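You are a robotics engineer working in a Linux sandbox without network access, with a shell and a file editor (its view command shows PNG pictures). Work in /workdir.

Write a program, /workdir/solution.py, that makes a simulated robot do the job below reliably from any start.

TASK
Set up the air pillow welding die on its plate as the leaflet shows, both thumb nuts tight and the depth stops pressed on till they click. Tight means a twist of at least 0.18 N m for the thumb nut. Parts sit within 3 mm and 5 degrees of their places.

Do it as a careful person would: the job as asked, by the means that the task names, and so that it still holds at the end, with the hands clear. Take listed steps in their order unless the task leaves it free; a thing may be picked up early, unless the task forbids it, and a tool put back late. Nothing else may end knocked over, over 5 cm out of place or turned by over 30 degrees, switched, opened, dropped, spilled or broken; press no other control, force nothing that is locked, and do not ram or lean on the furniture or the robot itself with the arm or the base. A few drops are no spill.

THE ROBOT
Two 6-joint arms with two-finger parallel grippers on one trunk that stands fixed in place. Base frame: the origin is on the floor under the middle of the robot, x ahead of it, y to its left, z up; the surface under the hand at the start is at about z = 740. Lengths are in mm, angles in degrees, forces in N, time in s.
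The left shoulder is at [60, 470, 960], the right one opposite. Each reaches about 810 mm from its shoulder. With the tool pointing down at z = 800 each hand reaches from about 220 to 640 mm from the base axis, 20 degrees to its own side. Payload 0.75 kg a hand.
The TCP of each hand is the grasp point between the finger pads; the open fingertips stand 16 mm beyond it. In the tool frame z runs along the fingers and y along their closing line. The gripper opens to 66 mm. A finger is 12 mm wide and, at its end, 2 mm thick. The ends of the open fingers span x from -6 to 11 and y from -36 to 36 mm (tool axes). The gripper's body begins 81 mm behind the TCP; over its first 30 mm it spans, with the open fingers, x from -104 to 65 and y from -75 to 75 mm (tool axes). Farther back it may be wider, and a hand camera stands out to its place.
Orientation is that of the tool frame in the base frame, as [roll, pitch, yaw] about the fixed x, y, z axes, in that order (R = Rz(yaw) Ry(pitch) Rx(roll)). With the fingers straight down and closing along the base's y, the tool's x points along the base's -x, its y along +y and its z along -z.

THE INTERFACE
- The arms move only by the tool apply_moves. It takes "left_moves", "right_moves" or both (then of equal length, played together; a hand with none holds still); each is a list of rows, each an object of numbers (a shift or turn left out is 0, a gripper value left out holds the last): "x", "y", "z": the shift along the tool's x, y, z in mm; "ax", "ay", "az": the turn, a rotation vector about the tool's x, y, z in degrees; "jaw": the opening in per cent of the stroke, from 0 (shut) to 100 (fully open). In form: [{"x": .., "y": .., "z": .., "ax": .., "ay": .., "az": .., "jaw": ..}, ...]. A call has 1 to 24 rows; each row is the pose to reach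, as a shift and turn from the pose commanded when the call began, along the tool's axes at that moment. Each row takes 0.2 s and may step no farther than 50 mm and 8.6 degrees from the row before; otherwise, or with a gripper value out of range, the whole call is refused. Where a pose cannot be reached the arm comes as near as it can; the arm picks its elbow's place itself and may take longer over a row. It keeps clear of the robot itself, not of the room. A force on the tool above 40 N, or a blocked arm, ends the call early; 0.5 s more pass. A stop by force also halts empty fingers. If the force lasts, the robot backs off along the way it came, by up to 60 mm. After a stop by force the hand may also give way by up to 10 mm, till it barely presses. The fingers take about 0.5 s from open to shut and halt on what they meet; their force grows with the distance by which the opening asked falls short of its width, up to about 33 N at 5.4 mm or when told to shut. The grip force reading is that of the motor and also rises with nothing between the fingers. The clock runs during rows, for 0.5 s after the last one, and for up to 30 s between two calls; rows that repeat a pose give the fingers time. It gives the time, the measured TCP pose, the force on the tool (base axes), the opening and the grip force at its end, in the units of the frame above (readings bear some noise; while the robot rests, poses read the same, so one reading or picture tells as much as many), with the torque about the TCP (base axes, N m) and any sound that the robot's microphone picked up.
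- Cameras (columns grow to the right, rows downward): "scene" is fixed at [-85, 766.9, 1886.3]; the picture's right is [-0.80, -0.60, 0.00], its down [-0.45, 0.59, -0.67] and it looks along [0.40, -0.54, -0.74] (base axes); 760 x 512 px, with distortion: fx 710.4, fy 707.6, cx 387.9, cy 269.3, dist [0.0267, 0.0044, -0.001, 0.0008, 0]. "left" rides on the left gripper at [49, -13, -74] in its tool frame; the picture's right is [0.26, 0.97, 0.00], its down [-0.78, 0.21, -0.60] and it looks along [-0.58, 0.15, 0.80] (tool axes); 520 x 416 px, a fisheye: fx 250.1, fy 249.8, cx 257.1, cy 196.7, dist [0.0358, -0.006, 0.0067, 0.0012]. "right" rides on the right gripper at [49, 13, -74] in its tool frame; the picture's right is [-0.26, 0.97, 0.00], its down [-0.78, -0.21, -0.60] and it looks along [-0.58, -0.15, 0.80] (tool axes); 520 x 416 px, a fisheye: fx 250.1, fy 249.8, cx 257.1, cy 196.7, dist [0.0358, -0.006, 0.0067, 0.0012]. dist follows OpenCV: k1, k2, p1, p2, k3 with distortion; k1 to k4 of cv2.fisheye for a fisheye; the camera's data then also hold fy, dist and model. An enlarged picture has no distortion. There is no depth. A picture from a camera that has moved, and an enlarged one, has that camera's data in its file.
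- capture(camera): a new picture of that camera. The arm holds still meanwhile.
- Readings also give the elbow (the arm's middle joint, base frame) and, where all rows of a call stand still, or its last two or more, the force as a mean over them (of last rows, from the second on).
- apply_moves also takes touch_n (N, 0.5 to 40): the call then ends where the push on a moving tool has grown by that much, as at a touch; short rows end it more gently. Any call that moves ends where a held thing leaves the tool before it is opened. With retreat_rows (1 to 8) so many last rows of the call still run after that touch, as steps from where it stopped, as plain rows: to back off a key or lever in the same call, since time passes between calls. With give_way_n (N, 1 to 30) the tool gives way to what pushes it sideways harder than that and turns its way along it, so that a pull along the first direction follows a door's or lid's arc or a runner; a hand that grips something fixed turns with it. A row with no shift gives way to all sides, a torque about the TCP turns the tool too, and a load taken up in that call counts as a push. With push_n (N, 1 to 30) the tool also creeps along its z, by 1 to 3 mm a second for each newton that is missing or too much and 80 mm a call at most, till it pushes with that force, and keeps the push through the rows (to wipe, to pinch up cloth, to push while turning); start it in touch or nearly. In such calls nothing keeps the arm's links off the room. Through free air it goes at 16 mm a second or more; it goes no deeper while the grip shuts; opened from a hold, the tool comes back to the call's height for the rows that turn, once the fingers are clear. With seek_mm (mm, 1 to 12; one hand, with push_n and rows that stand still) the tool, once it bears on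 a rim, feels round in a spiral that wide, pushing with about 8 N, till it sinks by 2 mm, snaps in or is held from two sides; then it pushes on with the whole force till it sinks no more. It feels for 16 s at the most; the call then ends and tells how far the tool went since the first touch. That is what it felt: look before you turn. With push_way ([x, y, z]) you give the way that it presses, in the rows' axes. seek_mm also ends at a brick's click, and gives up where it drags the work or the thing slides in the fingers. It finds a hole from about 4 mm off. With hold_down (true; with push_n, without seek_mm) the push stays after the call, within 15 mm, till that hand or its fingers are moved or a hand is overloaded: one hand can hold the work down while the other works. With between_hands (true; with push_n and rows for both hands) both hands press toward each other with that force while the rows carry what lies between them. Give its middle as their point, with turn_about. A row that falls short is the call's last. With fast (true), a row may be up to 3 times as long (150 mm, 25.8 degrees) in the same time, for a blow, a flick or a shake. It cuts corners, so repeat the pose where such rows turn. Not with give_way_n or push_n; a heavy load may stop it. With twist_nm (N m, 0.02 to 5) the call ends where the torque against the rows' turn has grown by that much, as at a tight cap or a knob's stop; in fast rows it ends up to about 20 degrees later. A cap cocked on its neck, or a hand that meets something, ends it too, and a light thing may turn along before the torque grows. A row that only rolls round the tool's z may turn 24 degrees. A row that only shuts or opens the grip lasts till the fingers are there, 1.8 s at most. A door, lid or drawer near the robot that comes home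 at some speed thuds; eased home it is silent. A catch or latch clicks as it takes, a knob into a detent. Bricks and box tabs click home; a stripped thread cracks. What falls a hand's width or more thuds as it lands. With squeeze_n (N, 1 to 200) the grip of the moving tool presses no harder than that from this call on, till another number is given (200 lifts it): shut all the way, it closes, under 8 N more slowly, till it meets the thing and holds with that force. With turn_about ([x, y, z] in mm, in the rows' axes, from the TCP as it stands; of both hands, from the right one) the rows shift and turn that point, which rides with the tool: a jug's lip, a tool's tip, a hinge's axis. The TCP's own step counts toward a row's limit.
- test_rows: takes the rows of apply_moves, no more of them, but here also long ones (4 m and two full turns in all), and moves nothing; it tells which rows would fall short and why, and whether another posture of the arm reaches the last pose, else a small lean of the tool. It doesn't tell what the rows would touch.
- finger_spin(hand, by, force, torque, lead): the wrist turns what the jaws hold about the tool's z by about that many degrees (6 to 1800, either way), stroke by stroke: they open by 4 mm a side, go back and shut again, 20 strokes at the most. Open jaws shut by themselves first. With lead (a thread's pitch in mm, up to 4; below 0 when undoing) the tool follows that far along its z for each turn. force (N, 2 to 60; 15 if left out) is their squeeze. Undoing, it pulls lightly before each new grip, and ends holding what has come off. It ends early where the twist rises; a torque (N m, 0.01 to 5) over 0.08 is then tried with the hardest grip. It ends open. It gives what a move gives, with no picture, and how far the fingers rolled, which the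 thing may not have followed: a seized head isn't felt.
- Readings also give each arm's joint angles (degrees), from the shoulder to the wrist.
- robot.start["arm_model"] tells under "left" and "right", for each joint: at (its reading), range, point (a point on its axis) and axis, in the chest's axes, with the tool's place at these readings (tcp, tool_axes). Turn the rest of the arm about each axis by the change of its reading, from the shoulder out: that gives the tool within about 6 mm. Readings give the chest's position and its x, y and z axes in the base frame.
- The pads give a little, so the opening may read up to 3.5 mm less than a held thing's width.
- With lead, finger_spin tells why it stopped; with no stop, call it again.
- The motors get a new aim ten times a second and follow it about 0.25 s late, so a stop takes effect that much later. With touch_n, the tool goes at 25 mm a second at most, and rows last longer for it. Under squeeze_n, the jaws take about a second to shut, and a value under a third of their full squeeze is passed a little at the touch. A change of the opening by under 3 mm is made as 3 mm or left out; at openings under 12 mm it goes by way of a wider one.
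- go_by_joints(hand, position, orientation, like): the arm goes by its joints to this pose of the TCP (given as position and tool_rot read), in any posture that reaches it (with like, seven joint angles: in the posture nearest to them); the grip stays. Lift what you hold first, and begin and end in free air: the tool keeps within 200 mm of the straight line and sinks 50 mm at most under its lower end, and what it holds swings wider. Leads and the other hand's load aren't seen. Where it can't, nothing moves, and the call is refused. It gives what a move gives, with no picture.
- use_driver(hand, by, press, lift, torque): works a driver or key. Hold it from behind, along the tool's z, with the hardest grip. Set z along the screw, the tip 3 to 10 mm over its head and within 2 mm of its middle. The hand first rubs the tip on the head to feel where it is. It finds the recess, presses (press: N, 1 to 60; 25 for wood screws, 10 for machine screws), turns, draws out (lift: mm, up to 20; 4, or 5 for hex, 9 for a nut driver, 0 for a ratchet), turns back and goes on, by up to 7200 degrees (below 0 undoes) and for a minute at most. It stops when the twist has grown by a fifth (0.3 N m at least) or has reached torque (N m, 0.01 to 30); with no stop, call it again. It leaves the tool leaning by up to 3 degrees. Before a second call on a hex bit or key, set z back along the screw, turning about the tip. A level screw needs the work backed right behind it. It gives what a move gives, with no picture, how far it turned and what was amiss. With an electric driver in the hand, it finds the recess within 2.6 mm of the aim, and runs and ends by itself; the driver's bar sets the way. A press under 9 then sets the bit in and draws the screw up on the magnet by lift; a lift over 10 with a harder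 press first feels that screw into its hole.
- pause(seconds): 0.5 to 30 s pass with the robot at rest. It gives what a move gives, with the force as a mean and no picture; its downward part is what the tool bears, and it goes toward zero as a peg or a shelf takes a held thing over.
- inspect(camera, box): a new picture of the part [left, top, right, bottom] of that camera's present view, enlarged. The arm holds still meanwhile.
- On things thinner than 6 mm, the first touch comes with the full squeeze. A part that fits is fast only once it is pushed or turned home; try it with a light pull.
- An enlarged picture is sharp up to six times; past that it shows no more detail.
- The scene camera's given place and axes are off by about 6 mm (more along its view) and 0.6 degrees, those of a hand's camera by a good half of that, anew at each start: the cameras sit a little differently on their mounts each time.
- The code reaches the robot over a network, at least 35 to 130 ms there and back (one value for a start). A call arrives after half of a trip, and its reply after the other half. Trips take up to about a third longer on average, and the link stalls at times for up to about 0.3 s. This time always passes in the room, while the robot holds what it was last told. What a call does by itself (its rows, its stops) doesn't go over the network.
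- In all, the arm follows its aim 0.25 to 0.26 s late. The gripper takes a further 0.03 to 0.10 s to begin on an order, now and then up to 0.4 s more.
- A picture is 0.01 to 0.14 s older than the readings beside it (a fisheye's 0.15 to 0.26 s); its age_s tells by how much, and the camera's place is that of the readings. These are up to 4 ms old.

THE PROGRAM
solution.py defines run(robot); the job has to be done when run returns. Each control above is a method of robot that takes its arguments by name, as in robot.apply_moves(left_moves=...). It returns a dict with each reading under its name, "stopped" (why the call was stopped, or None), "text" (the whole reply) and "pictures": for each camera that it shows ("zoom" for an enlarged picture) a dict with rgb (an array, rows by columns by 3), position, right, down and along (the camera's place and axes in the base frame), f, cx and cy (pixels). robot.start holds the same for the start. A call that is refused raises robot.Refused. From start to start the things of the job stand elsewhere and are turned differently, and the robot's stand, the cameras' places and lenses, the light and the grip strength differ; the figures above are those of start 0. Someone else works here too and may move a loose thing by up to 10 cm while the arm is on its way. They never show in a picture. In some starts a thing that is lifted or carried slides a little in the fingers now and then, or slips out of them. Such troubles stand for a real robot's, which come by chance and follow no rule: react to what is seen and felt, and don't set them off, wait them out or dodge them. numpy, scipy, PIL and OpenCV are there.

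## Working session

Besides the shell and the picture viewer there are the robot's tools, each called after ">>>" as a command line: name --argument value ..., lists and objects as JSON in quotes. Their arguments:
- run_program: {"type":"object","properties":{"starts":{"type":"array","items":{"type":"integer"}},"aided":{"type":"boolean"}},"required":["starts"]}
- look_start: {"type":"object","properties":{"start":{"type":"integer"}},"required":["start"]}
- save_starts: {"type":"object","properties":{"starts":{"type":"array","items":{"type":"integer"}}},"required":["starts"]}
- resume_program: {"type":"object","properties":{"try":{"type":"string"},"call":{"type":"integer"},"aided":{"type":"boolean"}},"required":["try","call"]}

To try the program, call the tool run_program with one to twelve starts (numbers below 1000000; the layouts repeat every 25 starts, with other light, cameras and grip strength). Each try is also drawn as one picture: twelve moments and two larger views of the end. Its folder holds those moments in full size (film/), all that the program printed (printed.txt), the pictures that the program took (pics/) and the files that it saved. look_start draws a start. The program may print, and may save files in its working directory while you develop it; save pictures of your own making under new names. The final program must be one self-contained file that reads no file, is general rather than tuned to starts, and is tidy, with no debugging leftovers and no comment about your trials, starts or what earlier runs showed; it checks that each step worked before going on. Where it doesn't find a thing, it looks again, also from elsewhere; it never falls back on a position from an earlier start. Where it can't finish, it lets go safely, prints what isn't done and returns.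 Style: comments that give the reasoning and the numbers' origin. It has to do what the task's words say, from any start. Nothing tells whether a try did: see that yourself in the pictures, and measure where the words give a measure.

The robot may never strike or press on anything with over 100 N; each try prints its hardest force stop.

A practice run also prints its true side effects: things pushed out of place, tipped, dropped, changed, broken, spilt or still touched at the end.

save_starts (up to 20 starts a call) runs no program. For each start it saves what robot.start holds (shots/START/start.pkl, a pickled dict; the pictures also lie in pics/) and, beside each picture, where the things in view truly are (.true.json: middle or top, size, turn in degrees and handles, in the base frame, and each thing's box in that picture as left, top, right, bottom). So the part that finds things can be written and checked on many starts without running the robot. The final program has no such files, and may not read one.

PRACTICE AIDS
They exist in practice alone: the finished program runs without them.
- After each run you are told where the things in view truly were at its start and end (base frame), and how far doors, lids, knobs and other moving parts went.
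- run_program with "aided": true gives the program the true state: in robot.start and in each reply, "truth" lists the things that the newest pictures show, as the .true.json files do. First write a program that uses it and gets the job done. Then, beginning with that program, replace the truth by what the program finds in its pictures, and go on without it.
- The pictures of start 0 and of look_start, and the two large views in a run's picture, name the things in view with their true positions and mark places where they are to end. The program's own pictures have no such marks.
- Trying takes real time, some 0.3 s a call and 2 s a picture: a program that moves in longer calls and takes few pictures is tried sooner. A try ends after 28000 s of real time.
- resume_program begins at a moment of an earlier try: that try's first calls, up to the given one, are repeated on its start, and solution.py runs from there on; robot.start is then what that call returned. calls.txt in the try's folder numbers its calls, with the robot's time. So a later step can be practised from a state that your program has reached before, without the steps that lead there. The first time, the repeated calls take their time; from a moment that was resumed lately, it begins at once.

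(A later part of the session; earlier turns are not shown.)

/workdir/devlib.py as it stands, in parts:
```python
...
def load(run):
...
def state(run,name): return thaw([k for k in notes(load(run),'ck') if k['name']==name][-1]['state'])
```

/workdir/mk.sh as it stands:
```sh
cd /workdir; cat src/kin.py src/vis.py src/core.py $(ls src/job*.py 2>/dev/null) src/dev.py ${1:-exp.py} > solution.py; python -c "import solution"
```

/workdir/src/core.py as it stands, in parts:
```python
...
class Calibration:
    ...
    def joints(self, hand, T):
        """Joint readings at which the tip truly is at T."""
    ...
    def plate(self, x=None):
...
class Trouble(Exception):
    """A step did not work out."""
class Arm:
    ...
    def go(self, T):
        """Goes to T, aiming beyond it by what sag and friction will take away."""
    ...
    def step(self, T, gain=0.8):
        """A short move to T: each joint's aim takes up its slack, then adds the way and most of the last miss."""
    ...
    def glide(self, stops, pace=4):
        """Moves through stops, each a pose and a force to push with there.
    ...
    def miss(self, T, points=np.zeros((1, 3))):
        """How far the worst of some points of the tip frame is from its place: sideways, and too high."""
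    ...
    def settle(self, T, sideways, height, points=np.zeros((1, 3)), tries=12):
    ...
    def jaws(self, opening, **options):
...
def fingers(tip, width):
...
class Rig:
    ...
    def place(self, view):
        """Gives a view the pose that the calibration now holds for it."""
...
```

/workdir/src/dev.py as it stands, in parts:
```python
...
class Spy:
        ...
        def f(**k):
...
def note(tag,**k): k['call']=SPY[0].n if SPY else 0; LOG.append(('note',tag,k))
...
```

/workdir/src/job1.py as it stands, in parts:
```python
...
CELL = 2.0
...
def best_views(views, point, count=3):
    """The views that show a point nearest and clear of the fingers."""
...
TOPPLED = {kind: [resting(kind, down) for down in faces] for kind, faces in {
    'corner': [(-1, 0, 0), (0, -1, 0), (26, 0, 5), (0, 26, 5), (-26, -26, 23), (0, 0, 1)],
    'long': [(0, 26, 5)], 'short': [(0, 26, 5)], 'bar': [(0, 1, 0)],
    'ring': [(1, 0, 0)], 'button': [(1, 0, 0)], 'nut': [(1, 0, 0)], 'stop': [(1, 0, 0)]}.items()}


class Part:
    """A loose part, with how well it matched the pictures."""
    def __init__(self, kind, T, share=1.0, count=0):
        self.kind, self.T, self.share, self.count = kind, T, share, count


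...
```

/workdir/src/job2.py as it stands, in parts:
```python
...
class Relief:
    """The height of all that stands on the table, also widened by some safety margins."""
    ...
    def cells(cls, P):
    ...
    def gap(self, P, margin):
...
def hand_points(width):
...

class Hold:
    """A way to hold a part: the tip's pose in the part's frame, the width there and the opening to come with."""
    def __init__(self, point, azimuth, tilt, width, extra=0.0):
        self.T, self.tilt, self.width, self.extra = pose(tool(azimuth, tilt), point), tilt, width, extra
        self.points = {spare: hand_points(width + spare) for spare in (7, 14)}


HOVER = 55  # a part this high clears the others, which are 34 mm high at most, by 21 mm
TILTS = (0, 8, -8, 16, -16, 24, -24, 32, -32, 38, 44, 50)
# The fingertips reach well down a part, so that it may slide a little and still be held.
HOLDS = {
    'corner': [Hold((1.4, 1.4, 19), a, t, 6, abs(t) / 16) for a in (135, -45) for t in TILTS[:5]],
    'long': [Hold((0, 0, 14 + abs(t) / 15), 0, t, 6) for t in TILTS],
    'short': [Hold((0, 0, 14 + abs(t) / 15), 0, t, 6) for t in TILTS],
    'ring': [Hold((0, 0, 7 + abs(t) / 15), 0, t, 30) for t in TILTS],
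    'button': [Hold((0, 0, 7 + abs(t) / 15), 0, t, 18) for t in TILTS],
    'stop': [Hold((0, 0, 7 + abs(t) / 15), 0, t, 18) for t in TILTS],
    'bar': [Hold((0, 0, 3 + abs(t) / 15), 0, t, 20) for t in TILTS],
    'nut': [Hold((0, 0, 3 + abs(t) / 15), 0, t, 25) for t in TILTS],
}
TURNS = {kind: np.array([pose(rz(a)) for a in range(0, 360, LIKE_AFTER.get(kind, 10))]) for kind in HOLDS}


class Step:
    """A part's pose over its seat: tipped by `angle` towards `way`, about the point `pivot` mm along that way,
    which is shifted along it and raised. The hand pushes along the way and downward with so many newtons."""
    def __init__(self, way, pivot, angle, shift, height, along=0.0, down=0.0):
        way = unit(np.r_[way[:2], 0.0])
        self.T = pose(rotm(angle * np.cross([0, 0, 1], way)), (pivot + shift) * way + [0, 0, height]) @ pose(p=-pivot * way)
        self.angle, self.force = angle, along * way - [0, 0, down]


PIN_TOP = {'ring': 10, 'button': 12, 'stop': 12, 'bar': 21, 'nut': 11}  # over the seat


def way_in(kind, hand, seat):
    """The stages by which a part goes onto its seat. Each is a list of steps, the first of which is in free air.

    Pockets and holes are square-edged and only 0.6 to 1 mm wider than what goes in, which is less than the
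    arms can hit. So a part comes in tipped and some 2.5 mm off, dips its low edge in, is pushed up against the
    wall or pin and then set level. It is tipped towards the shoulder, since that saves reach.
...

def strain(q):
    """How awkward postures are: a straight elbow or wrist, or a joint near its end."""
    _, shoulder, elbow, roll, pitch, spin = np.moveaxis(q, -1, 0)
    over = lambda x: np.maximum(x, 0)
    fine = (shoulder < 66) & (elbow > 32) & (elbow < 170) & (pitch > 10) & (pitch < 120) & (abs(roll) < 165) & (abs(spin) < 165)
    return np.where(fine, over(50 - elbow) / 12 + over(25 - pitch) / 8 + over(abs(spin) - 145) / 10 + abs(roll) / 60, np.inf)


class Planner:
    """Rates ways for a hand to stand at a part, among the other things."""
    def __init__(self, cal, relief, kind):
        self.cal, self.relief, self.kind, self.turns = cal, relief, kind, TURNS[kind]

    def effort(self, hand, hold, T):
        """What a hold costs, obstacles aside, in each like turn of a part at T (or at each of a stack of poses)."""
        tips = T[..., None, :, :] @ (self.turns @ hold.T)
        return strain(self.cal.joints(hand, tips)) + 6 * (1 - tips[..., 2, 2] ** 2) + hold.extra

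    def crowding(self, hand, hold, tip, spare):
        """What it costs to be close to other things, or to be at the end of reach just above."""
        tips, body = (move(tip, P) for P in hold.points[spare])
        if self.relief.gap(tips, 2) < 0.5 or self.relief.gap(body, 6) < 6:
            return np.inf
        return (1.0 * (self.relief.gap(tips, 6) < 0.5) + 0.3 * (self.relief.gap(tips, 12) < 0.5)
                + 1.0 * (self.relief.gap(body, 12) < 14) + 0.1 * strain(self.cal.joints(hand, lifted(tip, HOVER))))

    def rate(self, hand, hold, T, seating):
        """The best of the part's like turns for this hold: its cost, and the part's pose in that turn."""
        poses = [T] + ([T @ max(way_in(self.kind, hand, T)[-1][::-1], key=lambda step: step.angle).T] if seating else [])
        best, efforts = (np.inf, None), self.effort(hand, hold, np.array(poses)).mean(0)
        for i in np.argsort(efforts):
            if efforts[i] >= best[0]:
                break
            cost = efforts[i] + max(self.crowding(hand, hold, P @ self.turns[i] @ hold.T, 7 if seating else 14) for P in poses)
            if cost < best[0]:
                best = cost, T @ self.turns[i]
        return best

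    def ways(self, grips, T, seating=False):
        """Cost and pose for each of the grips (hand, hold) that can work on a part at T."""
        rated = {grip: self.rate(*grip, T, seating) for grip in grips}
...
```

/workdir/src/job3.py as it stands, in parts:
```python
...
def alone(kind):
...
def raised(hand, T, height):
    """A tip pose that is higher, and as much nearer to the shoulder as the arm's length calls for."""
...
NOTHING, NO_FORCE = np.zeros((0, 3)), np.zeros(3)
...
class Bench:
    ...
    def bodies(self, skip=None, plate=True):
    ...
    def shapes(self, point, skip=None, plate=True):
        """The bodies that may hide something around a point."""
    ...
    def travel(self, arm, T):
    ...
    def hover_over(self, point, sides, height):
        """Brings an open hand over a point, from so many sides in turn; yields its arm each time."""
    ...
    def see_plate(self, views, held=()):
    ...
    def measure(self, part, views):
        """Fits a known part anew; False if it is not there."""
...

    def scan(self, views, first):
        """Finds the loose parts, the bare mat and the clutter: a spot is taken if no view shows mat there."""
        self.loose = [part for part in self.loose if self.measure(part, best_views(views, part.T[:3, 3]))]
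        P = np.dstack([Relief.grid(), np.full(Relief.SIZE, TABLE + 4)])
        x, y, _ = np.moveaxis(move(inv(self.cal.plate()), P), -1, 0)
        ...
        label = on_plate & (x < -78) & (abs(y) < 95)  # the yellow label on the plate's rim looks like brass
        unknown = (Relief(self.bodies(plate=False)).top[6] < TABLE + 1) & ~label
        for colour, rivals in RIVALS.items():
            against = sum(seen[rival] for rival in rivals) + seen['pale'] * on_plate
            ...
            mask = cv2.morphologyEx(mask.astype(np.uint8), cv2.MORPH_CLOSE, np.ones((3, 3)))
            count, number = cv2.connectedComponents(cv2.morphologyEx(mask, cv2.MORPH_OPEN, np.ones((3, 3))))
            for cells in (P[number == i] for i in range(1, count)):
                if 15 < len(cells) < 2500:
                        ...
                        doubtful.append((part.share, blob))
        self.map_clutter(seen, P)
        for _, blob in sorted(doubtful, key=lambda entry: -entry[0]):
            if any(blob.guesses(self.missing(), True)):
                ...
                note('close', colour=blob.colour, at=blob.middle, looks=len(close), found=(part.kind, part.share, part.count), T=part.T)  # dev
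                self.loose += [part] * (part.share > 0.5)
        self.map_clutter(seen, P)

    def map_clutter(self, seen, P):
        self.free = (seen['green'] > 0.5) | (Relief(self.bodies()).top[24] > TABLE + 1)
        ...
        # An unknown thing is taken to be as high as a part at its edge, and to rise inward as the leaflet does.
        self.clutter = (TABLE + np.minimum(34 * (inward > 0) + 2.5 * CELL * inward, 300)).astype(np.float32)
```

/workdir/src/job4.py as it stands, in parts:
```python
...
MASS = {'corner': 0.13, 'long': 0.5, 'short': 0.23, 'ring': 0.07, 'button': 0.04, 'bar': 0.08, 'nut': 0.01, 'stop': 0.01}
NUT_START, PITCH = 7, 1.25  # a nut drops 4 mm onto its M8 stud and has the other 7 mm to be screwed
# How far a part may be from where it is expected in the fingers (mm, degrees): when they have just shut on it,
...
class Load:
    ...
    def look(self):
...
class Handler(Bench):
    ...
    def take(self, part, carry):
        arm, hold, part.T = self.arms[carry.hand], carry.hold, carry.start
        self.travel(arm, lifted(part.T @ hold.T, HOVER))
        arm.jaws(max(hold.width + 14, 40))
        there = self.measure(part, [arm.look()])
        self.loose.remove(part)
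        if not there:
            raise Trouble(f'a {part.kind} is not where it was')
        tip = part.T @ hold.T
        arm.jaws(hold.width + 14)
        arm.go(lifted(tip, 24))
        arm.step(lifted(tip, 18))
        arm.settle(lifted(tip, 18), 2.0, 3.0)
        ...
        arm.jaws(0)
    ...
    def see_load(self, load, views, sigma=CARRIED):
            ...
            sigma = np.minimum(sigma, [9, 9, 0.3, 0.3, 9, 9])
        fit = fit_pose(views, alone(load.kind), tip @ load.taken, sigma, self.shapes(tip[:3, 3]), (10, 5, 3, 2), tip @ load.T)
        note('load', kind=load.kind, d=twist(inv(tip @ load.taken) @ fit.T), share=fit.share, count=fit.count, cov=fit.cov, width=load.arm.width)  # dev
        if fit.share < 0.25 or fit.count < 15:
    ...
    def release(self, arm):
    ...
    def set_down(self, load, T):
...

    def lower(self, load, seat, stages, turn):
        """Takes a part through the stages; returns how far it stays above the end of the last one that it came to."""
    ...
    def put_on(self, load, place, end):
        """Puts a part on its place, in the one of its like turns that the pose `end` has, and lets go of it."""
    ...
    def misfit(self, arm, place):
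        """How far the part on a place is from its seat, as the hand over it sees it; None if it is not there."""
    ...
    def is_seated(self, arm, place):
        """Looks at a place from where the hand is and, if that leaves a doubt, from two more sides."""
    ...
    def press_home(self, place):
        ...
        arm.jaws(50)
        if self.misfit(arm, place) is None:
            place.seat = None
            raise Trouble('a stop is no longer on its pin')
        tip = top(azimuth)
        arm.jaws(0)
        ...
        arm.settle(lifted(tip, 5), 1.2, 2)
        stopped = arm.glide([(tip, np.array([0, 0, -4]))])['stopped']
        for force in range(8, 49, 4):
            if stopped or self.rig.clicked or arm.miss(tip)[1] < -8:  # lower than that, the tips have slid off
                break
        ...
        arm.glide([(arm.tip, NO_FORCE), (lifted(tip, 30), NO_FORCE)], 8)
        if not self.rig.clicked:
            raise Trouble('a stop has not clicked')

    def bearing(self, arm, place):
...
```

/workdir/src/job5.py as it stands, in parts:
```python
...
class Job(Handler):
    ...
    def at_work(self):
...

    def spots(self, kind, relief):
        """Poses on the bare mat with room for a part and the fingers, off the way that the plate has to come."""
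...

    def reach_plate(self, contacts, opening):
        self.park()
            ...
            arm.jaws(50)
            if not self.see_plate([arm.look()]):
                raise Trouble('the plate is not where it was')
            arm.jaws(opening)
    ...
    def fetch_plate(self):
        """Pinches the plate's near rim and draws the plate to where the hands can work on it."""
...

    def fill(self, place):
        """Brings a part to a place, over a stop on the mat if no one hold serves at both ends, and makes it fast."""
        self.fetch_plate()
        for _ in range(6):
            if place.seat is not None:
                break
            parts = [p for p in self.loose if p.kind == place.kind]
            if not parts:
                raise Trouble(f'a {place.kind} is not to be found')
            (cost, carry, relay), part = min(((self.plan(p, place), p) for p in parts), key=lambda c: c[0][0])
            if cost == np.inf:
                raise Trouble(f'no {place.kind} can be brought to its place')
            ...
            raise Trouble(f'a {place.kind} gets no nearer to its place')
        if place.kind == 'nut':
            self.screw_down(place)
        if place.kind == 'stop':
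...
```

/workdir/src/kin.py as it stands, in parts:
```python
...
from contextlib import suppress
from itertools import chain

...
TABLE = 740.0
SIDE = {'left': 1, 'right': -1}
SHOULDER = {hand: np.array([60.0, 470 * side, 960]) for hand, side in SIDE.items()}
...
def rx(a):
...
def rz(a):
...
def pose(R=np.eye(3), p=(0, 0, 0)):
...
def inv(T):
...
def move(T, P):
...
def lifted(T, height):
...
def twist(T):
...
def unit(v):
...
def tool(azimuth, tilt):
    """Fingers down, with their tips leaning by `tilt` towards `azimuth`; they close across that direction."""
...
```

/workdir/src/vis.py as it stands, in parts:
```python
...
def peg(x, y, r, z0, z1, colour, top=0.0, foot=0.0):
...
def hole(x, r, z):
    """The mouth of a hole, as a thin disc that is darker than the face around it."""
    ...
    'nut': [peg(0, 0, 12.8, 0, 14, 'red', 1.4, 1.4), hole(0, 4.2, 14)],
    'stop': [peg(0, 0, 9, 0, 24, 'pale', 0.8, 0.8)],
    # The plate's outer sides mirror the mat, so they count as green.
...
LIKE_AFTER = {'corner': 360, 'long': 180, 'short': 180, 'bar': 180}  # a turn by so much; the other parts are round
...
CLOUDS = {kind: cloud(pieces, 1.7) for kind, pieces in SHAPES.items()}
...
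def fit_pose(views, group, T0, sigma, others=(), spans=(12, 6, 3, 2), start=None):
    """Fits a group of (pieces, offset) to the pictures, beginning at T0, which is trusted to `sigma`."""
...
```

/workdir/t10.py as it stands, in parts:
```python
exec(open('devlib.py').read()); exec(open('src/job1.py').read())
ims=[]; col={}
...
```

```bash
cd /workdir; python - <<'E'
def sub(path,*pairs):
    s=open(path).read()
    for a,b in pairs:
        assert s.count(a)==1,(path,a[:60],s.count(a))
        s=s.replace(a,b)
    open(path,'w').write(s)
sub('src/vis.py',("'stop': [peg(0, 0, 9, 0, 24, 'pale', 0.8, 0.8)],","'stop': [peg(0, 0, 9, 0, 24, 'pale', 0.8, 0.8), hole(0, 4.3, 0.08)],"))
sub('src/job1.py',("'stop': [(1, 0, 0)]}","'stop': [(1, 0, 0), (0, 0, 1)]}"),
("class Part:","""def upright(T):
    return T[2, 2] > 0.8


def spun(kind, T, angle):
    \"\"\"A part's pose after a turn about the vertical through its middle.\"\"\"
    middle = move(T, CLOUDS[kind].mean(0))
    return pose(rz(angle), middle) @ pose(p=-middle) @ T


class Part:"""))
j=open('src/job2.py').read()
a=j.index('class Hold:'); b=j.index('class Step:')
j=j[:a]+'''class Hold:
    """A way to hold a part: the tip's pose in the part's frame, the width there and what it costs extra."""
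    def __init__(self, T, width, extra=0.0):
        self.T, self.width, self.extra = T, width, extra
        self.tilt = round(np.degrees(np.arctan2(T[0, 2], -T[2, 2])))  # dev


def holds(height, width, tilts, azimuth=0):
    return [Hold(pose(tool(azimuth, tilt), (0, 0, height + abs(tilt) / 15)), width) for tilt in tilts]


def holds_for_lying(kind):
    """Across a round part at any slant, and, only to bring it nearer, over its two ends."""
    radius, _, length = CLOUDS[kind].max(0)
    slants = (50, 70, 90, 110, 130, 140, -40, -50, -70, -90, -110, -130)
    return ([Hold(pose(tool(0, slant), (0, 0, length / 2 + 1)) @ pose(p=(0, 0, 2.5)), 2 * radius) for slant in slants]
            + [Hold(inv(TOPPLED[kind][0]) @ hold.T, length, 1) for hold in holds(radius - 3.5, 0, (0, 24, -24, 44, 50), 90)])


HOVER = 55  # a part this high clears the others, which are 34 mm high at most, by 21 mm
TILTS = (0, 8, -8, 16, -16, 24, -24, 32, -32, 38, 44, 50, 53)  # beyond these the hand's body would meet the table
# The fingertips reach well down a part, so that it may slide a little and still be held.
HOLDS = {
    'corner': [Hold(pose(tool(a, t), (1.4, 1.4, 19)), 6, abs(t) / 16) for a in (135, -45) for t in TILTS[:7]],
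    'long': holds(14, 6, TILTS), 'short': holds(14, 6, TILTS), 'bar': holds(3, 20, TILTS), 'nut': holds(3, 25, TILTS),
    'ring': holds(7, 30, TILTS), 'button': holds(7, 18, TILTS) + holds(12, 18, TILTS[-2:]),
    'stop': holds(7, 18, TILTS) + holds(11, 18, TILTS[-2:]),
}
LYING_HOLDS = {kind: holds_for_lying(kind) for kind in HOLDS if kind not in LIKE_AFTER}
# The shut fingertips, 10 mm wide, with their lower edge on a ridge.
PRESSES = [Hold(pose(tool(0, t), (0, 0, 0)) @ pose(p=(-5 * np.sign(t), 0, 0)), 0) for t in TILTS]


def like_turns(kind, T):
    """The turns after which a part at T looks as before. Lying, a tube is also the same end for end."""
    if abs(T[2, 2]) > 0.8:
        return np.array([pose(rz(a)) for a in range(0, 360, LIKE_AFTER.get(kind, 10))])
    ends = [np.eye(4)] + [pose(rx(180), (0, 0, CLOUDS[kind][:, 2].max()))] * (kind != 'stop')
    return np.array([end @ pose(rz(a)) for end in ends for a in (0, 180)])


'''+j[b:]
a=j.index('def strain(')
j=j[:a]+'''def strain(q):
    """How awkward postures are: a straight elbow or wrist, or a joint near its end."""
    _, shoulder, elbow, roll, pitch, spin = np.moveaxis(q, -1, 0)
    over = lambda x: np.maximum(x, 0)
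    fine = (shoulder < 69.2) & (elbow > 32) & (elbow < 170) & (pitch > 9) & (pitch < 120) & (abs(roll) < 165) & (abs(spin) < 165)
    return np.where(fine, over(shoulder - 65) + over(50 - elbow) / 12 + over(25 - pitch) / 8 + over(abs(spin) - 145) / 10
                    + abs(roll) / 60, np.inf)


class Way:
    """A cost, and the pose of a part at which a grip has it; with a skew, the jaws first turn it by so much to that pose."""
    def __init__(self, cost=np.inf, T=None, skew=0):
        self.cost, self.T, self.skew = cost, T, skew


def cheapest(options):
    return min(options, key=lambda option: option.cost, default=Way())


def opening(hold, skew):
    """The opening to come with: 7 mm to spare on each side, and more for a part that lies askew between the fingers."""
    return min(hold.width + 14 + 0.8 * abs(skew), 66)


class Planner:
    """Rates grips, each a hand and a hold, on a part among the other things."""
    def __init__(self, cal, relief, kind):
        self.cal, self.relief, self.kind = cal, relief, kind

    def effort(self, hand, hold, poses):
        """What a hold costs, obstacles aside, in each like turn of a part at each of a stack of poses."""
        tips = poses[:, None] @ (like_turns(self.kind, poses[0]) @ hold.T)
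        return strain(self.cal.joints(hand, tips)) + np.where(tips[..., 2, 2] < -0.55, 6 * (1 - tips[..., 2, 2] ** 2), np.inf) + hold.extra

    def crowding(self, hand, tip, width):
        """What it costs to be close to other things, or to be at the end of reach just above."""
        tips, body = (move(tip, P) for P in hand_points(width))
        if self.relief.gap(tips, 2) < 0.5 or self.relief.gap(body, 6) < 6:
            return np.inf
        return (1.0 * (self.relief.gap(tips, 6) < 0.5) + 0.3 * (self.relief.gap(tips, 12) < 0.5)
                + 1.0 * (self.relief.gap(body, 12) < 14) + 0.1 * strain(self.cal.joints(hand, lifted(tip, HOVER))))

    def rate(self, hand, hold, poses, width):
        """The best like turn for a hold in which a part goes through some poses; the way has the first of them."""
        best, efforts = Way(), self.effort(hand, hold, np.array(poses)).mean(0)
        for effort, turn in sorted(zip(efforts, like_turns(self.kind, poses[0])), key=lambda pair: pair[0]):
            if effort >= best.cost:
                break
            cost = effort + max(self.crowding(hand, T @ turn @ hold.T, width) for T in poses)
            best = cheapest([best, Way(cost, poses[0] @ turn)])
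        return best

    def ways(self, grips, rate):
        return {grip: way for grip in grips for way in [rate(*grip)] if way.cost < np.inf}

    def at(self, grips, T, skew=0):
        return self.ways(grips, lambda hand, hold: self.rate(hand, hold, [T], opening(hold, skew)))

    def takes(self, grips, T):
        """Ways to take a part. One that is hard to get at is taken askew, as the jaws turn it when they shut."""
        best = {}
        for skew in (0, 15, -15, 30, -30):
            turned = spun(self.kind, T, skew)
            if skew == 0 or cheapest(best.values()).cost > 7 and self.relief.gap(move(turned, CLOUDS[self.kind]), 2) > -2:
                for grip, way in self.at(grips, turned, skew).items():
                    best[grip] = cheapest([best.get(grip, Way()), Way(way.cost + abs(skew) / 8, way.T, skew)])
        return best

    def seats(self, grips, T):
        """Ways to put a part on a seat, which it enters tipped."""
        tipped = {hand: T @ max(way_in(self.kind, hand, T)[-1][::-1], key=lambda step: step.angle).T for hand in SIDE}
        return self.ways(grips, lambda hand, hold: self.rate(hand, hold, [T, tipped[hand]], hold.width + 7))

    def anywhere(self, grips, spots, near):
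        """Ways to set a part down on whichever spot is best, not far from a point."""
        def rate(hand, hold):
            far = np.linalg.norm(spots[:, :3, 3] - near, axis=1) / 300
            order = np.argsort(far + self.effort(hand, hold, spots).min(1))[:8]
            return cheapest(Way(way.cost + far[i], way.T) for i in order for way in [self.rate(hand, hold, [spots[i]], hold.width + 14)])
        return self.ways(grips if len(spots) else [], rate)

    def least(self, ways, spots):
        """For each spot, a lower bound of the cost of a carry between there and one of the ways."""
        return np.min([way.cost + self.effort(*grip, spots).min(1) for grip, way in ways.items()], axis=0)

    def tippings(self, T):
        """Ways to tip a toppled part back onto its base: the fingertips press on its ridge and draw that over.

        Their pose is on the ridge, with x along it; the way to draw comes with them.
        """
        P, side = move(T, CLOUDS[self.kind]), -T[:2, 2] if T[2, 2] > -0.9 else T[:2, 0]
        side = unit(np.r_[side, 0])
        top = P[P[:, 2] > P[:, 2].max() - 0.6]
        ridge = top[top @ side > (top @ side).max() - 0.6]
        start = pose(rz(np.degrees(np.arctan2(side[1], side[0])) - 90), (ridge.min(0) + ridge.max(0)) / 2 - 1.2 * side)
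        height = np.ptp(P[:, 2])
        end = pose(p=height * (1.2 * side - [0, 0, 0.6])) @ start
        planner = Planner(self.cal, self.relief, 'bar')
        grips = [(hand, hold) for hand in SIDE for hold in PRESSES]
        return planner.ways(grips, lambda hand, hold: planner.rate(hand, hold, [start, end], 4)), side, height


class Carry:
    """A grip with its ways at the start and at the end."""
    def __init__(self, grip, take, put):
        (self.hand, self.hold), self.take, self.end, self.cost = grip, take, put.T, take.cost + put.cost


def best_carry(takes, puts):
    return cheapest(Carry(grip, takes[grip], puts[grip]) for grip in takes if grip in puts)
'''
open('src/job2.py','w').write(j)

sub('src/job3.py',
("""        unknown = (Relief(self.bodies(plate=False)).top[6] < TABLE + 1) & ~label
""","""        within = (P[..., 0] > 200) & (np.min([np.linalg.norm(P - s, axis=-1) for s in SHOULDER.values()], axis=0) < 840)
        unknown = (Relief(self.bodies(plate=False)).top[6] < TABLE + 1) & ~label & within & (abs(P[..., 1]) < 660)
"""),
("""2.5 * CELL * inward, 300)).astype(np.float32)
""","""2.5 * CELL * inward, 300)).astype(np.float32)
        self.clutter[(P[..., 0] < 135) & (abs(P[..., 1]) < 250)] = TABLE + 400  # the robot's own trunk
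"""))

sub('src/job4.py',
("""        arm, hold, part.T = self.arms[carry.hand], carry.hold, carry.start
        self.travel(arm, lifted(part.T @ hold.T, HOVER))
        arm.jaws(max(hold.width + 14, 40))
""","""        arm, hold, skew = self.arms[carry.hand], carry.hold, carry.take.skew
        part.T = spun(part.kind, carry.take.T, -skew)
        self.travel(arm, lifted(carry.take.T @ hold.T, HOVER))
        arm.jaws(max(opening(hold, skew), 40))
"""),
("""        tip = part.T @ hold.T
        arm.jaws(hold.width + 14)
""","""        part.T = spun(part.kind, part.T, skew)
        tip = part.T @ hold.T
        arm.jaws(opening(hold, skew))
"""),
("""        fit = fit_pose(views, alone(load.kind), tip @ load.taken, sigma, self.shapes(tip[:3, 3]), (10, 5, 3, 2), tip @ load.T)
""","""        fit_from = lambda T, start=None: fit_pose(views, alone(load.kind), T, sigma, self.shapes(tip[:3, 3]), (10, 5, 3, 2), start)
        fit = fit_from(tip @ load.taken, tip @ load.T)
        if fit.share < 0.6:  # it may have slid farther than one fit can follow
            slid = [fit_from(tip @ load.taken @ pose(p=(0, 0, -slide))) for slide in (3, 6, 9)]
            fit = max([fit] + [other for other in slid if other.share > fit.share + 0.1], key=lambda f: f.share)
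"""),
("""        if self.misfit(arm, place) is None:
            place.seat = None
            raise Trouble('a stop is no longer on its pin')
""","""        self.see_plate([arm.look()])
"""),
("""        if not self.rig.clicked:
            raise Trouble('a stop has not clicked')
""","""        if not there:
            place.seat = None
            raise Trouble('a stop is not on its pin')
        if not self.rig.clicked:
            raise Trouble('a stop has not clicked')
"""),
("""        stopped = arm.glide([(tip, np.array([0, 0, -4]))])['stopped']
        for force in range(8, 49, 4):
""","""        stopped = arm.glide([(tip, np.array([0, 0, -8]))])['stopped']
        there = abs(arm.miss(tip)[1]) < 5  # a pale stop hardly shows on the pale plate, but the fingertips feel it
        for force in range(12, 49 * there, 4):
"""),
("""    def lower(self, load""","""    def tip_up(self, part, tipping):
        \"\"\"Tips a toppled part back onto its base. Pressing keeps it from sliding, so that drawing on its ridge turns it.\"\"\"
        arm = self.arms[tipping.hand]
        self.travel(arm, lifted(tipping.take.T @ tipping.hold.T, HOVER))
        arm.jaws(50)
        before, there = part.T, self.measure(part, [arm.look()])
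        self.loose.remove(part)
        if not there:
            raise Trouble(f'a {part.kind} is not where it was')
        correction = part.T @ inv(before)
        tip, side, height = correction @ tipping.take.T @ tipping.hold.T, correction[:3, :3] @ tipping.side, tipping.height
        arm.jaws(0)
        arm.go(lifted(tip, 14))
        arm.settle(lifted(tip, 5), 0.7, 1.5)
        # The draw has to outweigh the part's weight, 13 mm behind the edge that it turns on, and the press, 4 mm behind.
        weight = 9.81 * MASS[part.kind]
        press = TUNE[0] + TUNE[1] * weight
        draw = TUNE[2] * (13 * weight + 4 * press) / height
        arc = lambda angle: pose(p=height * (np.sin(np.radians(angle)) * side - [0, 0, 1 - np.cos(np.radians(angle))])) @ tip
        arm.glide([(tip, np.array([0, 0, -press]))], 3)
        note('ridge', d=(arm.tip - tip)[:3, 3] @ side, z=(arm.tip - tip)[2, 3], press=press, draw=draw, tilt=tipping.hold.tilt)  # dev
        arm.glide([(arc(angle), drawn * draw * side - [0, 0, pressed * press])
                   for angle, drawn, pressed in ((15, 1, 1), (40, 0.6, 0.7), (65, 0.2, 0.3))], 3)
        note('ridge', d=(arm.tip - tip)[:3, 3] @ side, z=(arm.tip - tip)[2, 3])  # dev
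        clear = pose(p=0.6 * height * side) @ arc(65)
        arm.glide([(clear, NO_FORCE), (raised(arm.hand, pose(p=8 * side) @ clear, 60), NO_FORCE)], 8)

    def lower(self, load"""),
("NUT_START, PITCH =","TUNE = [4, 1.7, 1.0]  # dev\nNUT_START, PITCH ="))

j=open('src/job5.py').read()
a=j.index('    def spots('); b=j.index('    def reach_plate(')
j=j[:a]+'''    def spots(self, kind, relief, rest=np.eye(4)):
        """Poses on the bare mat with room for a part and the fingers, off the way that the plate has to come."""
        taken = (relief.top[24] > TABLE + 1) | ~self.free | self.lane(20) & (not self.at_work())
        room = cv2.distanceTransform((~taken).astype(np.uint8), cv2.DIST_L2, 3) * CELL
        half = move(rest, CLOUDS[kind])[:, 0].max()
        spine = np.linspace([-half, 0, 0], [half, 0, 0], 9)
        grid = [pose(rz(yaw), (x, y, TABLE)) for x in range(280, 680, 20) for y in range(-480, 481, 20)
                for yaw in range(0, LIKE_AFTER.get(kind, 1) if abs(rest[2, 2]) > 0.8 else 360, 45)]
        return np.array([T @ rest for T in grid if room[Relief.cells(move(T, spine))].min() > 20]).reshape(-1, 4, 4)

    def rest_of(self, kind, T):
        """Of the ways in which a part can lie on the mat, the one nearest to the pose T."""
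        if kind in LIKE_AFTER:
            return np.eye(4)
        return min([np.eye(4)] + TOPPLED[kind], key=lambda rest: abs(rest[2, 2] - T[2, 2]))

    def plan(self, part, place):
        """The first carry on the cheapest way to a place, or with no place just aside, rated by the cost of all the way.

        A round part that has toppled is turned up by a quarter turn in each carry; the others are tipped up.
        """
        kind, relief, rest = part.kind, self.relief(part), self.rest_of(part.kind, part.T)
        planner = Planner(self.cal, relief, kind)
        if not upright(part.T) and kind in LIKE_AFTER:
            ways, side, height = planner.tippings(part.T)
            best = best_carry(ways, dict.fromkeys(ways, Way(30)))
            best.side, best.height = side, height
            return best
        takes = planner.takes([(hand, hold) for hand in SIDE for hold in (HOLDS if upright(part.T) else LYING_HOLDS)[kind]], part.T)
        grips = [(hand, hold) for hand in SIDE for hold in (HOLDS if upright(part.T) else LYING_HOLDS)[kind]]
        if upright(part.T) and place:
            puts = planner.seats(grips, self.cal.plate() @ place.T)
        else:
            puts = planner.anywhere(grips, self.spots(kind, relief, TOPPLED[kind][0] if part.T[2, 2] < -0.8 else np.eye(4)), part.T[:3, 3])
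        best = best_carry(takes, puts)
        best.seats = bool(upright(part.T) and place)
        spots = self.spots(kind, relief, rest) if best.cost > 3.5 and takes and puts else []
        if len(spots):
            detour = 2 + np.linalg.norm(spots[:, :3, 3] - part.T[:3, 3], axis=1) / 1000
            bounds = detour + planner.least(takes, spots) + planner.least(puts, spots)
            for i in np.argsort(bounds)[:40]:
                if bounds[i] >= best.cost:
                    break
                first = best_carry(takes, planner.at(takes, spots[i]))
                first.cost += detour[i] + best_carry(planner.at(puts, spots[i]), puts).cost
                first.seats = False
                best = cheapest([best, first])
        best.cost += 30 * (not upright(part.T))
        return best

    def advance(self, parts, place=None):
        """Does the cheapest thing that brings one of the parts nearer to a place, or aside."""
        carry, part = min(((self.plan(part, place), part) for part in parts), key=lambda pair: pair[0].cost)
        if carry.cost == np.inf:
            raise Trouble(f'no {part.kind} can be got at')
        note('plan', kind=part.kind, cost=carry.cost, hand=carry.hand, tilt=carry.hold.tilt, skew=carry.take.skew, T=part.T, end=carry.end)  # dev
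        if carry.end is None:
            self.tip_up(part, carry)
            self.look_for(part)
        elif carry.seats:
            self.rig.clicked = False
            self.put_on(self.take(part, carry), place, carry.end)
            if place.kind != 'stop' and not self.is_seated(self.arms[carry.hand], place):
                place.seat = None
                raise Trouble(f'a {place.kind} does not sit in its place')
        else:
            self.set_down(self.take(part, carry), carry.end)

    def look_for(self, part):
        """Finds a part again close to where it was."""
        self.scan([arm.look() for arm in self.hover_over(move(part.T, CLOUDS[part.kind].mean(0)), 3, 110)], False, False)

    def let_go(self):
        """Sets down what a hand holds, on a free spot of the mat, and lifts the hands clear."""
        for arm in self.arms.values():
            if arm.load:
                kind, grip, relief = arm.load.kind, (arm.hand, arm.load.hold), self.relief()
                spots = self.spots(kind, relief, self.rest_of(kind, arm.tip @ arm.load.T))
                for way in Planner(self.cal, relief, kind).anywhere([grip], spots, arm.tip[:3, 3]).values():
                    arm.glide([(arm.tip, NO_FORCE), (raised(arm.hand, arm.tip, 35), NO_FORCE)], 8)
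                    self.set_down(arm.load, way.T)
            if arm.load or arm.tip[2, 3] < TABLE + HOVER:
                self.release(arm)

    def clear_lane(self):
        lane = self.lane(10)
        for _ in range(8):
            parts = [p for p in self.loose if lane[Relief.cells(move(p.T, CLOUDS[p.kind]))].any()]
            if not parts:
                return
            self.advance(parts)
        raise Trouble('the way of the plate does not get clear')

'''+j[b:]
a=j.index('    def fill('); b=j.index("        if place.kind == 'nut':\n            self.screw_down")
j=j[:a]+'''    def fill(self, place):
        """Brings a part to a place, over stops on the mat if no one hold serves all the way, and makes it fast."""
        self.fetch_plate()
        for carries in count():
            parts = [p for p in self.loose if p.kind == place.kind]
            if place.seat is not None:
                break
            if not parts or carries > 8:
                raise Trouble(f'a {place.kind} ' + ('gets no nearer to its place' if parts else 'is not to be found'))
            self.advance(parts, place)
'''+j[b:]
open('src/job5.py','w').write(j)
sub('src/kin.py',("import chain","import chain, count"))
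sub('src/job3.py',("def scan(self, views, first):","def scan(self, views, first, whole=True):"),
("""        self.loose = [part for part in self.loose if self.measure(part, best_views(views, part.T[:3, 3]))]
""","""        self.loose = [part for part in self.loose if not whole or self.measure(part, best_views(views, part.T[:3, 3]))]
"""),
("""        self.map_clutter(seen, P)
        for _, blob""","""        if whole:
            self.map_clutter(seen, P)
        for _, blob"""),
("""(part.share > 0.5)
        self.map_clutter(seen, P)
""","""(part.share > 0.5)
        if whole:
            self.map_clutter(seen, P)
"""),("count, number = cv2.connectedComponents","blobs, number = cv2.connectedComponents"),("for i in range(1, count))","for i in range(1, blobs))"))
E
cat > t35.py <<'E'
exec(open('devlib.py').read())
def sh(c): return 'inf' if c.cost==np.inf else f"{c.cost:.1f} {c.hand} tilt {c.hold.tilt} skew {c.take.skew} seats {getattr(c,'seats',None)} end {None if c.end is None else twist(c.end).round()}"
for run,ck,kind in (('031_start0','p10','button'),('031_start10','p10','button'),('031_start11','p10','button'),('031_start2','p6','short'),('031_start4','p6','short')):
    b=state(run,ck); part=[p for p in b.loose if p.kind==kind][0]; pl=[p for p in b.places if p.seat is None][0]; t=time.time()
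    print(run,sh(b.plan(part,pl)),round(time.time()-t,1))
b=state('031_start8','p0'); rng=np.random.default_rng(0)
for kind in HOLDS:
    for part in [p for p in b.loose if p.kind==kind][:2]:
        T0=part.T; pl=[p for p in b.places if p.seat is None and p.kind==kind][0]
        for k in range(3):
            rest=TOPPLED[kind][rng.integers(len(TOPPLED[kind]))]; yaw=twist(T0)[5]+180*rng.integers(2)+rng.normal()*5 if kind in('long','short','bar') else rng.uniform(0,360)
            part.T=pose(rz(yaw),T0[:3,3]+[*rng.normal(0,8,2),0])@rest; t=time.time(); line=f'{kind} {T0[:2,3].round()} zz {rest[2,2]:.1f} yaw {yaw:.0f}:'
            for i in range(4):
                c=b.plan(part,pl); line+=' | '+(sh(c).split(' seats')[0])
                if c.cost==np.inf or c.end is None or c.seats: break
                part.T=c.end; line+=' >(%d,%d,%.0f)'%(*c.end[:2,3],c.end[2,2])
            print(line,round(time.time()-t),'s',flush=True)
        part.T=T0
E
python t35.py
```

```text
031_start0 12.9 left tilt 50 skew 0 seats False end [480. 320. 740.   0.   0. 110.] 1.6
031_start10 14.2 right tilt 50 skew 0 seats False end [ 500. -480.  740.    0.    0.  130.] 1.6
031_start11 13.9 left tilt 50 skew 0 seats False end [ 440.  240.  740.   -0.   -0. -160.] 1.7
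031_start2 19.2 right tilt 50 skew 30 seats False end [ 500. -380.  740.    0.    0.  135.] 0.4
031_start4 13.6 right tilt 44 skew 15 seats True end [ 357. -129.  750.    0.    0.  180.] 0.4
corner [ 419. -408.] zz -1.0 yaw 97: | 30.1 right tilt 0 skew 0 0 s
corner [ 419. -408.] zz -0.2 yaw 293: | 30.1 right tilt 0 skew 0 0 s
corner [ 419. -408.] zz -1.0 yaw 196: | 30.1 right tilt 0 skew 0 0 s
corner [508. 345.] zz -0.5 yaw 1: | 30.0 left tilt 0 skew 0 0 s
corner [508. 345.] zz -0.5 yaw 63: | 30.0 left tilt 0 skew 0 0 s
corner [508. 345.] zz -0.5 yaw 108: | 30.0 left tilt 0 skew 0 0 s
long [488. 286.] zz -0.2 yaw -4: | 30.0 left tilt 0 skew 0 0 s
long [488. 286.] zz -0.2 yaw 0: | 30.3 left tilt 0 skew 0 0 s
long [488. 286.] zz -0.2 yaw 1: | 30.0 left tilt 0 skew 0 0 s
long [554. 227.] zz -0.2 yaw 186: | 30.5 left tilt 8 skew 0 0 s
long [554. 227.] zz -0.2 yaw 3: | 30.0 left tilt 0 skew 0 0 s
long [554. 227.] zz -0.2 yaw 14: | 30.0 left tilt 0 skew 0 0 s
short [ 405. -224.] zz -0.2 yaw 343: | 30.1 right tilt 0 skew 0 0 s
short [ 405. -224.] zz -0.2 yaw 346: | 30.1 right tilt 0 skew 0 0 s
short [ 405. -224.] zz -0.2 yaw 161: | 30.1 right tilt 0 skew 0 0 s
short [ 667. -216.] zz -0.2 yaw 210: | 31.2 right tilt 24 skew 0 0 s
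short [ 667. -216.] zz -0.2 yaw 210: | 31.2 right tilt 24 skew 0 0 s
short [ 667. -216.] zz -0.2 yaw 24: | 31.5 right tilt 24 skew 0 0 s
bar [ 493. -298.] zz 0.0 yaw 183: | 30.1 right tilt 0 skew 0 0 s
bar [ 493. -298.] zz 0.0 yaw 187: | 30.1 right tilt 0 skew 0 0 s
bar [ 493. -298.] zz 0.0 yaw 184: | 30.1 right tilt 0 skew 0 0 s
bar [ 534. -364.] zz 0.0 yaw 368: | 30.1 right tilt 0 skew 0 0 s
bar [ 534. -364.] zz 0.0 yaw 179: | 30.1 right tilt 0 skew 0 0 s
bar [ 534. -364.] zz 0.0 yaw 176: | 30.1 right tilt 0 skew 0 0 s
nut [ 699. -296.] zz 0.0 yaw 256: | 49.8 right tilt 90 skew 0 >(472,-479,-0) | 37.8 right tilt 50 skew 0 >(480,-480,1) | 1.2 right tilt -8 skew 0 4 s
nut [ 699. -296.] zz 0.0 yaw 262: | 45.8 right tilt 90 skew 0 >(472,-479,-0) | 37.8 right tilt 50 skew 0 >(480,-480,1) | 1.2 right tilt -8 skew 0 4 s
nut [ 699. -296.] zz 0.0 yaw 5: | 42.1 right tilt -40 skew 0 >(480,-480,1) | 1.2 right tilt -8 skew 0 2 s
nut [729. 303.] zz 0.0 yaw 345: | inf 1 s
nut [729. 303.] zz 0.0 yaw 320: | 47.7 left tilt 130 skew 0 >(599,452,0) | 38.4 left tilt -40 skew 0 >(480,460,1) | 0.5 left tilt 0 skew 0 4 s
nut [729. 303.] zz 0.0 yaw 84: | 52.4 left tilt 90 skew 0 >(487,479,0) | 37.7 left tilt 50 skew 0 >(500,480,1) | 0.5 left tilt 0 skew 0 4 s
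ring [578. 392.] zz 0.0 yaw 96: | 39.3 left tilt 90 skew 0 >(446,480,-0) | 36.8 left tilt 50 skew 0 >(480,480,1) | 0.5 left tilt 0 skew 0 4 s
ring [578. 392.] zz 0.0 yaw 335: | 39.2 left tilt 90 skew 0 >(446,480,-0) | 36.8 left tilt 50 skew 0 >(480,480,1) | 0.5 left tilt 0 skew 0 4 s
ring [578. 392.] zz 0.0 yaw 221: | 39.2 left tilt 90 skew 0 >(446,480,-0) | 36.8 left tilt 50 skew 0 >(480,480,1) | 0.5 left tilt 0 skew 0 4 s
button [544. 435.] zz 0.0 yaw 6: | 39.8 left tilt 90 skew 0 >(466,480,-0) | 37.8 left tilt 50 skew 0 >(500,460,1) | 0.5 left tilt 0 skew 0 6 s
button [544. 435.] zz 0.0 yaw 334: | 39.8 left tilt 90 skew 0 >(466,480,-0) | 37.8 left tilt 50 skew 0 >(500,460,1) | 0.5 left tilt 0 skew 0 6 s
button [544. 435.] zz 0.0 yaw 24: | 39.8 left tilt 90 skew 0 >(466,480,-0) | 37.8 left tilt 50 skew 0 >(500,460,1) | 0.5 left tilt 0 skew 0 5 s
button [ 631. -315.] zz 0.0 yaw 348: | 40.3 right tilt -40 skew 0 >(480,-440,1) | 0.7 right tilt 0 skew 0 2 s
button [ 631. -315.] zz 0.0 yaw 87: | 39.1 right tilt 50 skew 0 >(660,-400,1) | 1.3 right tilt -8 skew 0 2 s
button [ 631. -315.] zz 0.0 yaw 45: | 39.4 right tilt 50 skew 0 >(560,-240,1) | 0.7 right tilt 0 skew 0 2 s
stop [727. 352.] zz -1.0 yaw 291: | 39.0 left tilt -130 skew 0 >(491,459,0) | 40.2 left tilt -90 skew 0 >(491,471,0) | 38.1 left tilt 50 skew 0 >(500,480,1) | 0.5 left tilt 0 skew 0 5 s
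stop [727. 352.] zz -1.0 yaw 149: | 39.1 left tilt -130 skew 0 >(491,459,0) | 40.2 left tilt -90 skew 0 >(491,471,0) | 38.1 left tilt 50 skew 0 >(500,480,1) | 0.5 left tilt 0 skew 0 5 s
stop [727. 352.] zz -1.0 yaw 133: | inf 1 s
stop [ 750. -374.] zz -1.0 yaw 305: | 39.5 right tilt -130 skew 0 >(491,-480,0) | 40.1 right tilt -90 skew 0 >(471,-448,0) | 38.0 right tilt 50 skew 0 >(480,-440,1) | 7.5 right tilt 24 skew 0 >(520,0,1) 6 s
stop [ 750. -374.] zz 0.0 yaw 16: | 47.1 right tilt 130 skew 0 >(519,-451,0) | 37.9 right tilt -40 skew 0 >(480,-440,1) | 7.5 right tilt 24 skew 0 >(520,0,1) | 2.6 left tilt -24 skew 0 4 s
stop [ 750. -374.] zz -1.0 yaw 299: | 39.2 right tilt -130 skew 0 >(491,-480,0) | 40.1 right tilt -90 skew 0 >(471,-448,0) | 38.0 right tilt 50 skew 0 >(480,-440,1) | 7.5 right tilt 24 skew 0 >(520,0,1) 6 s
```

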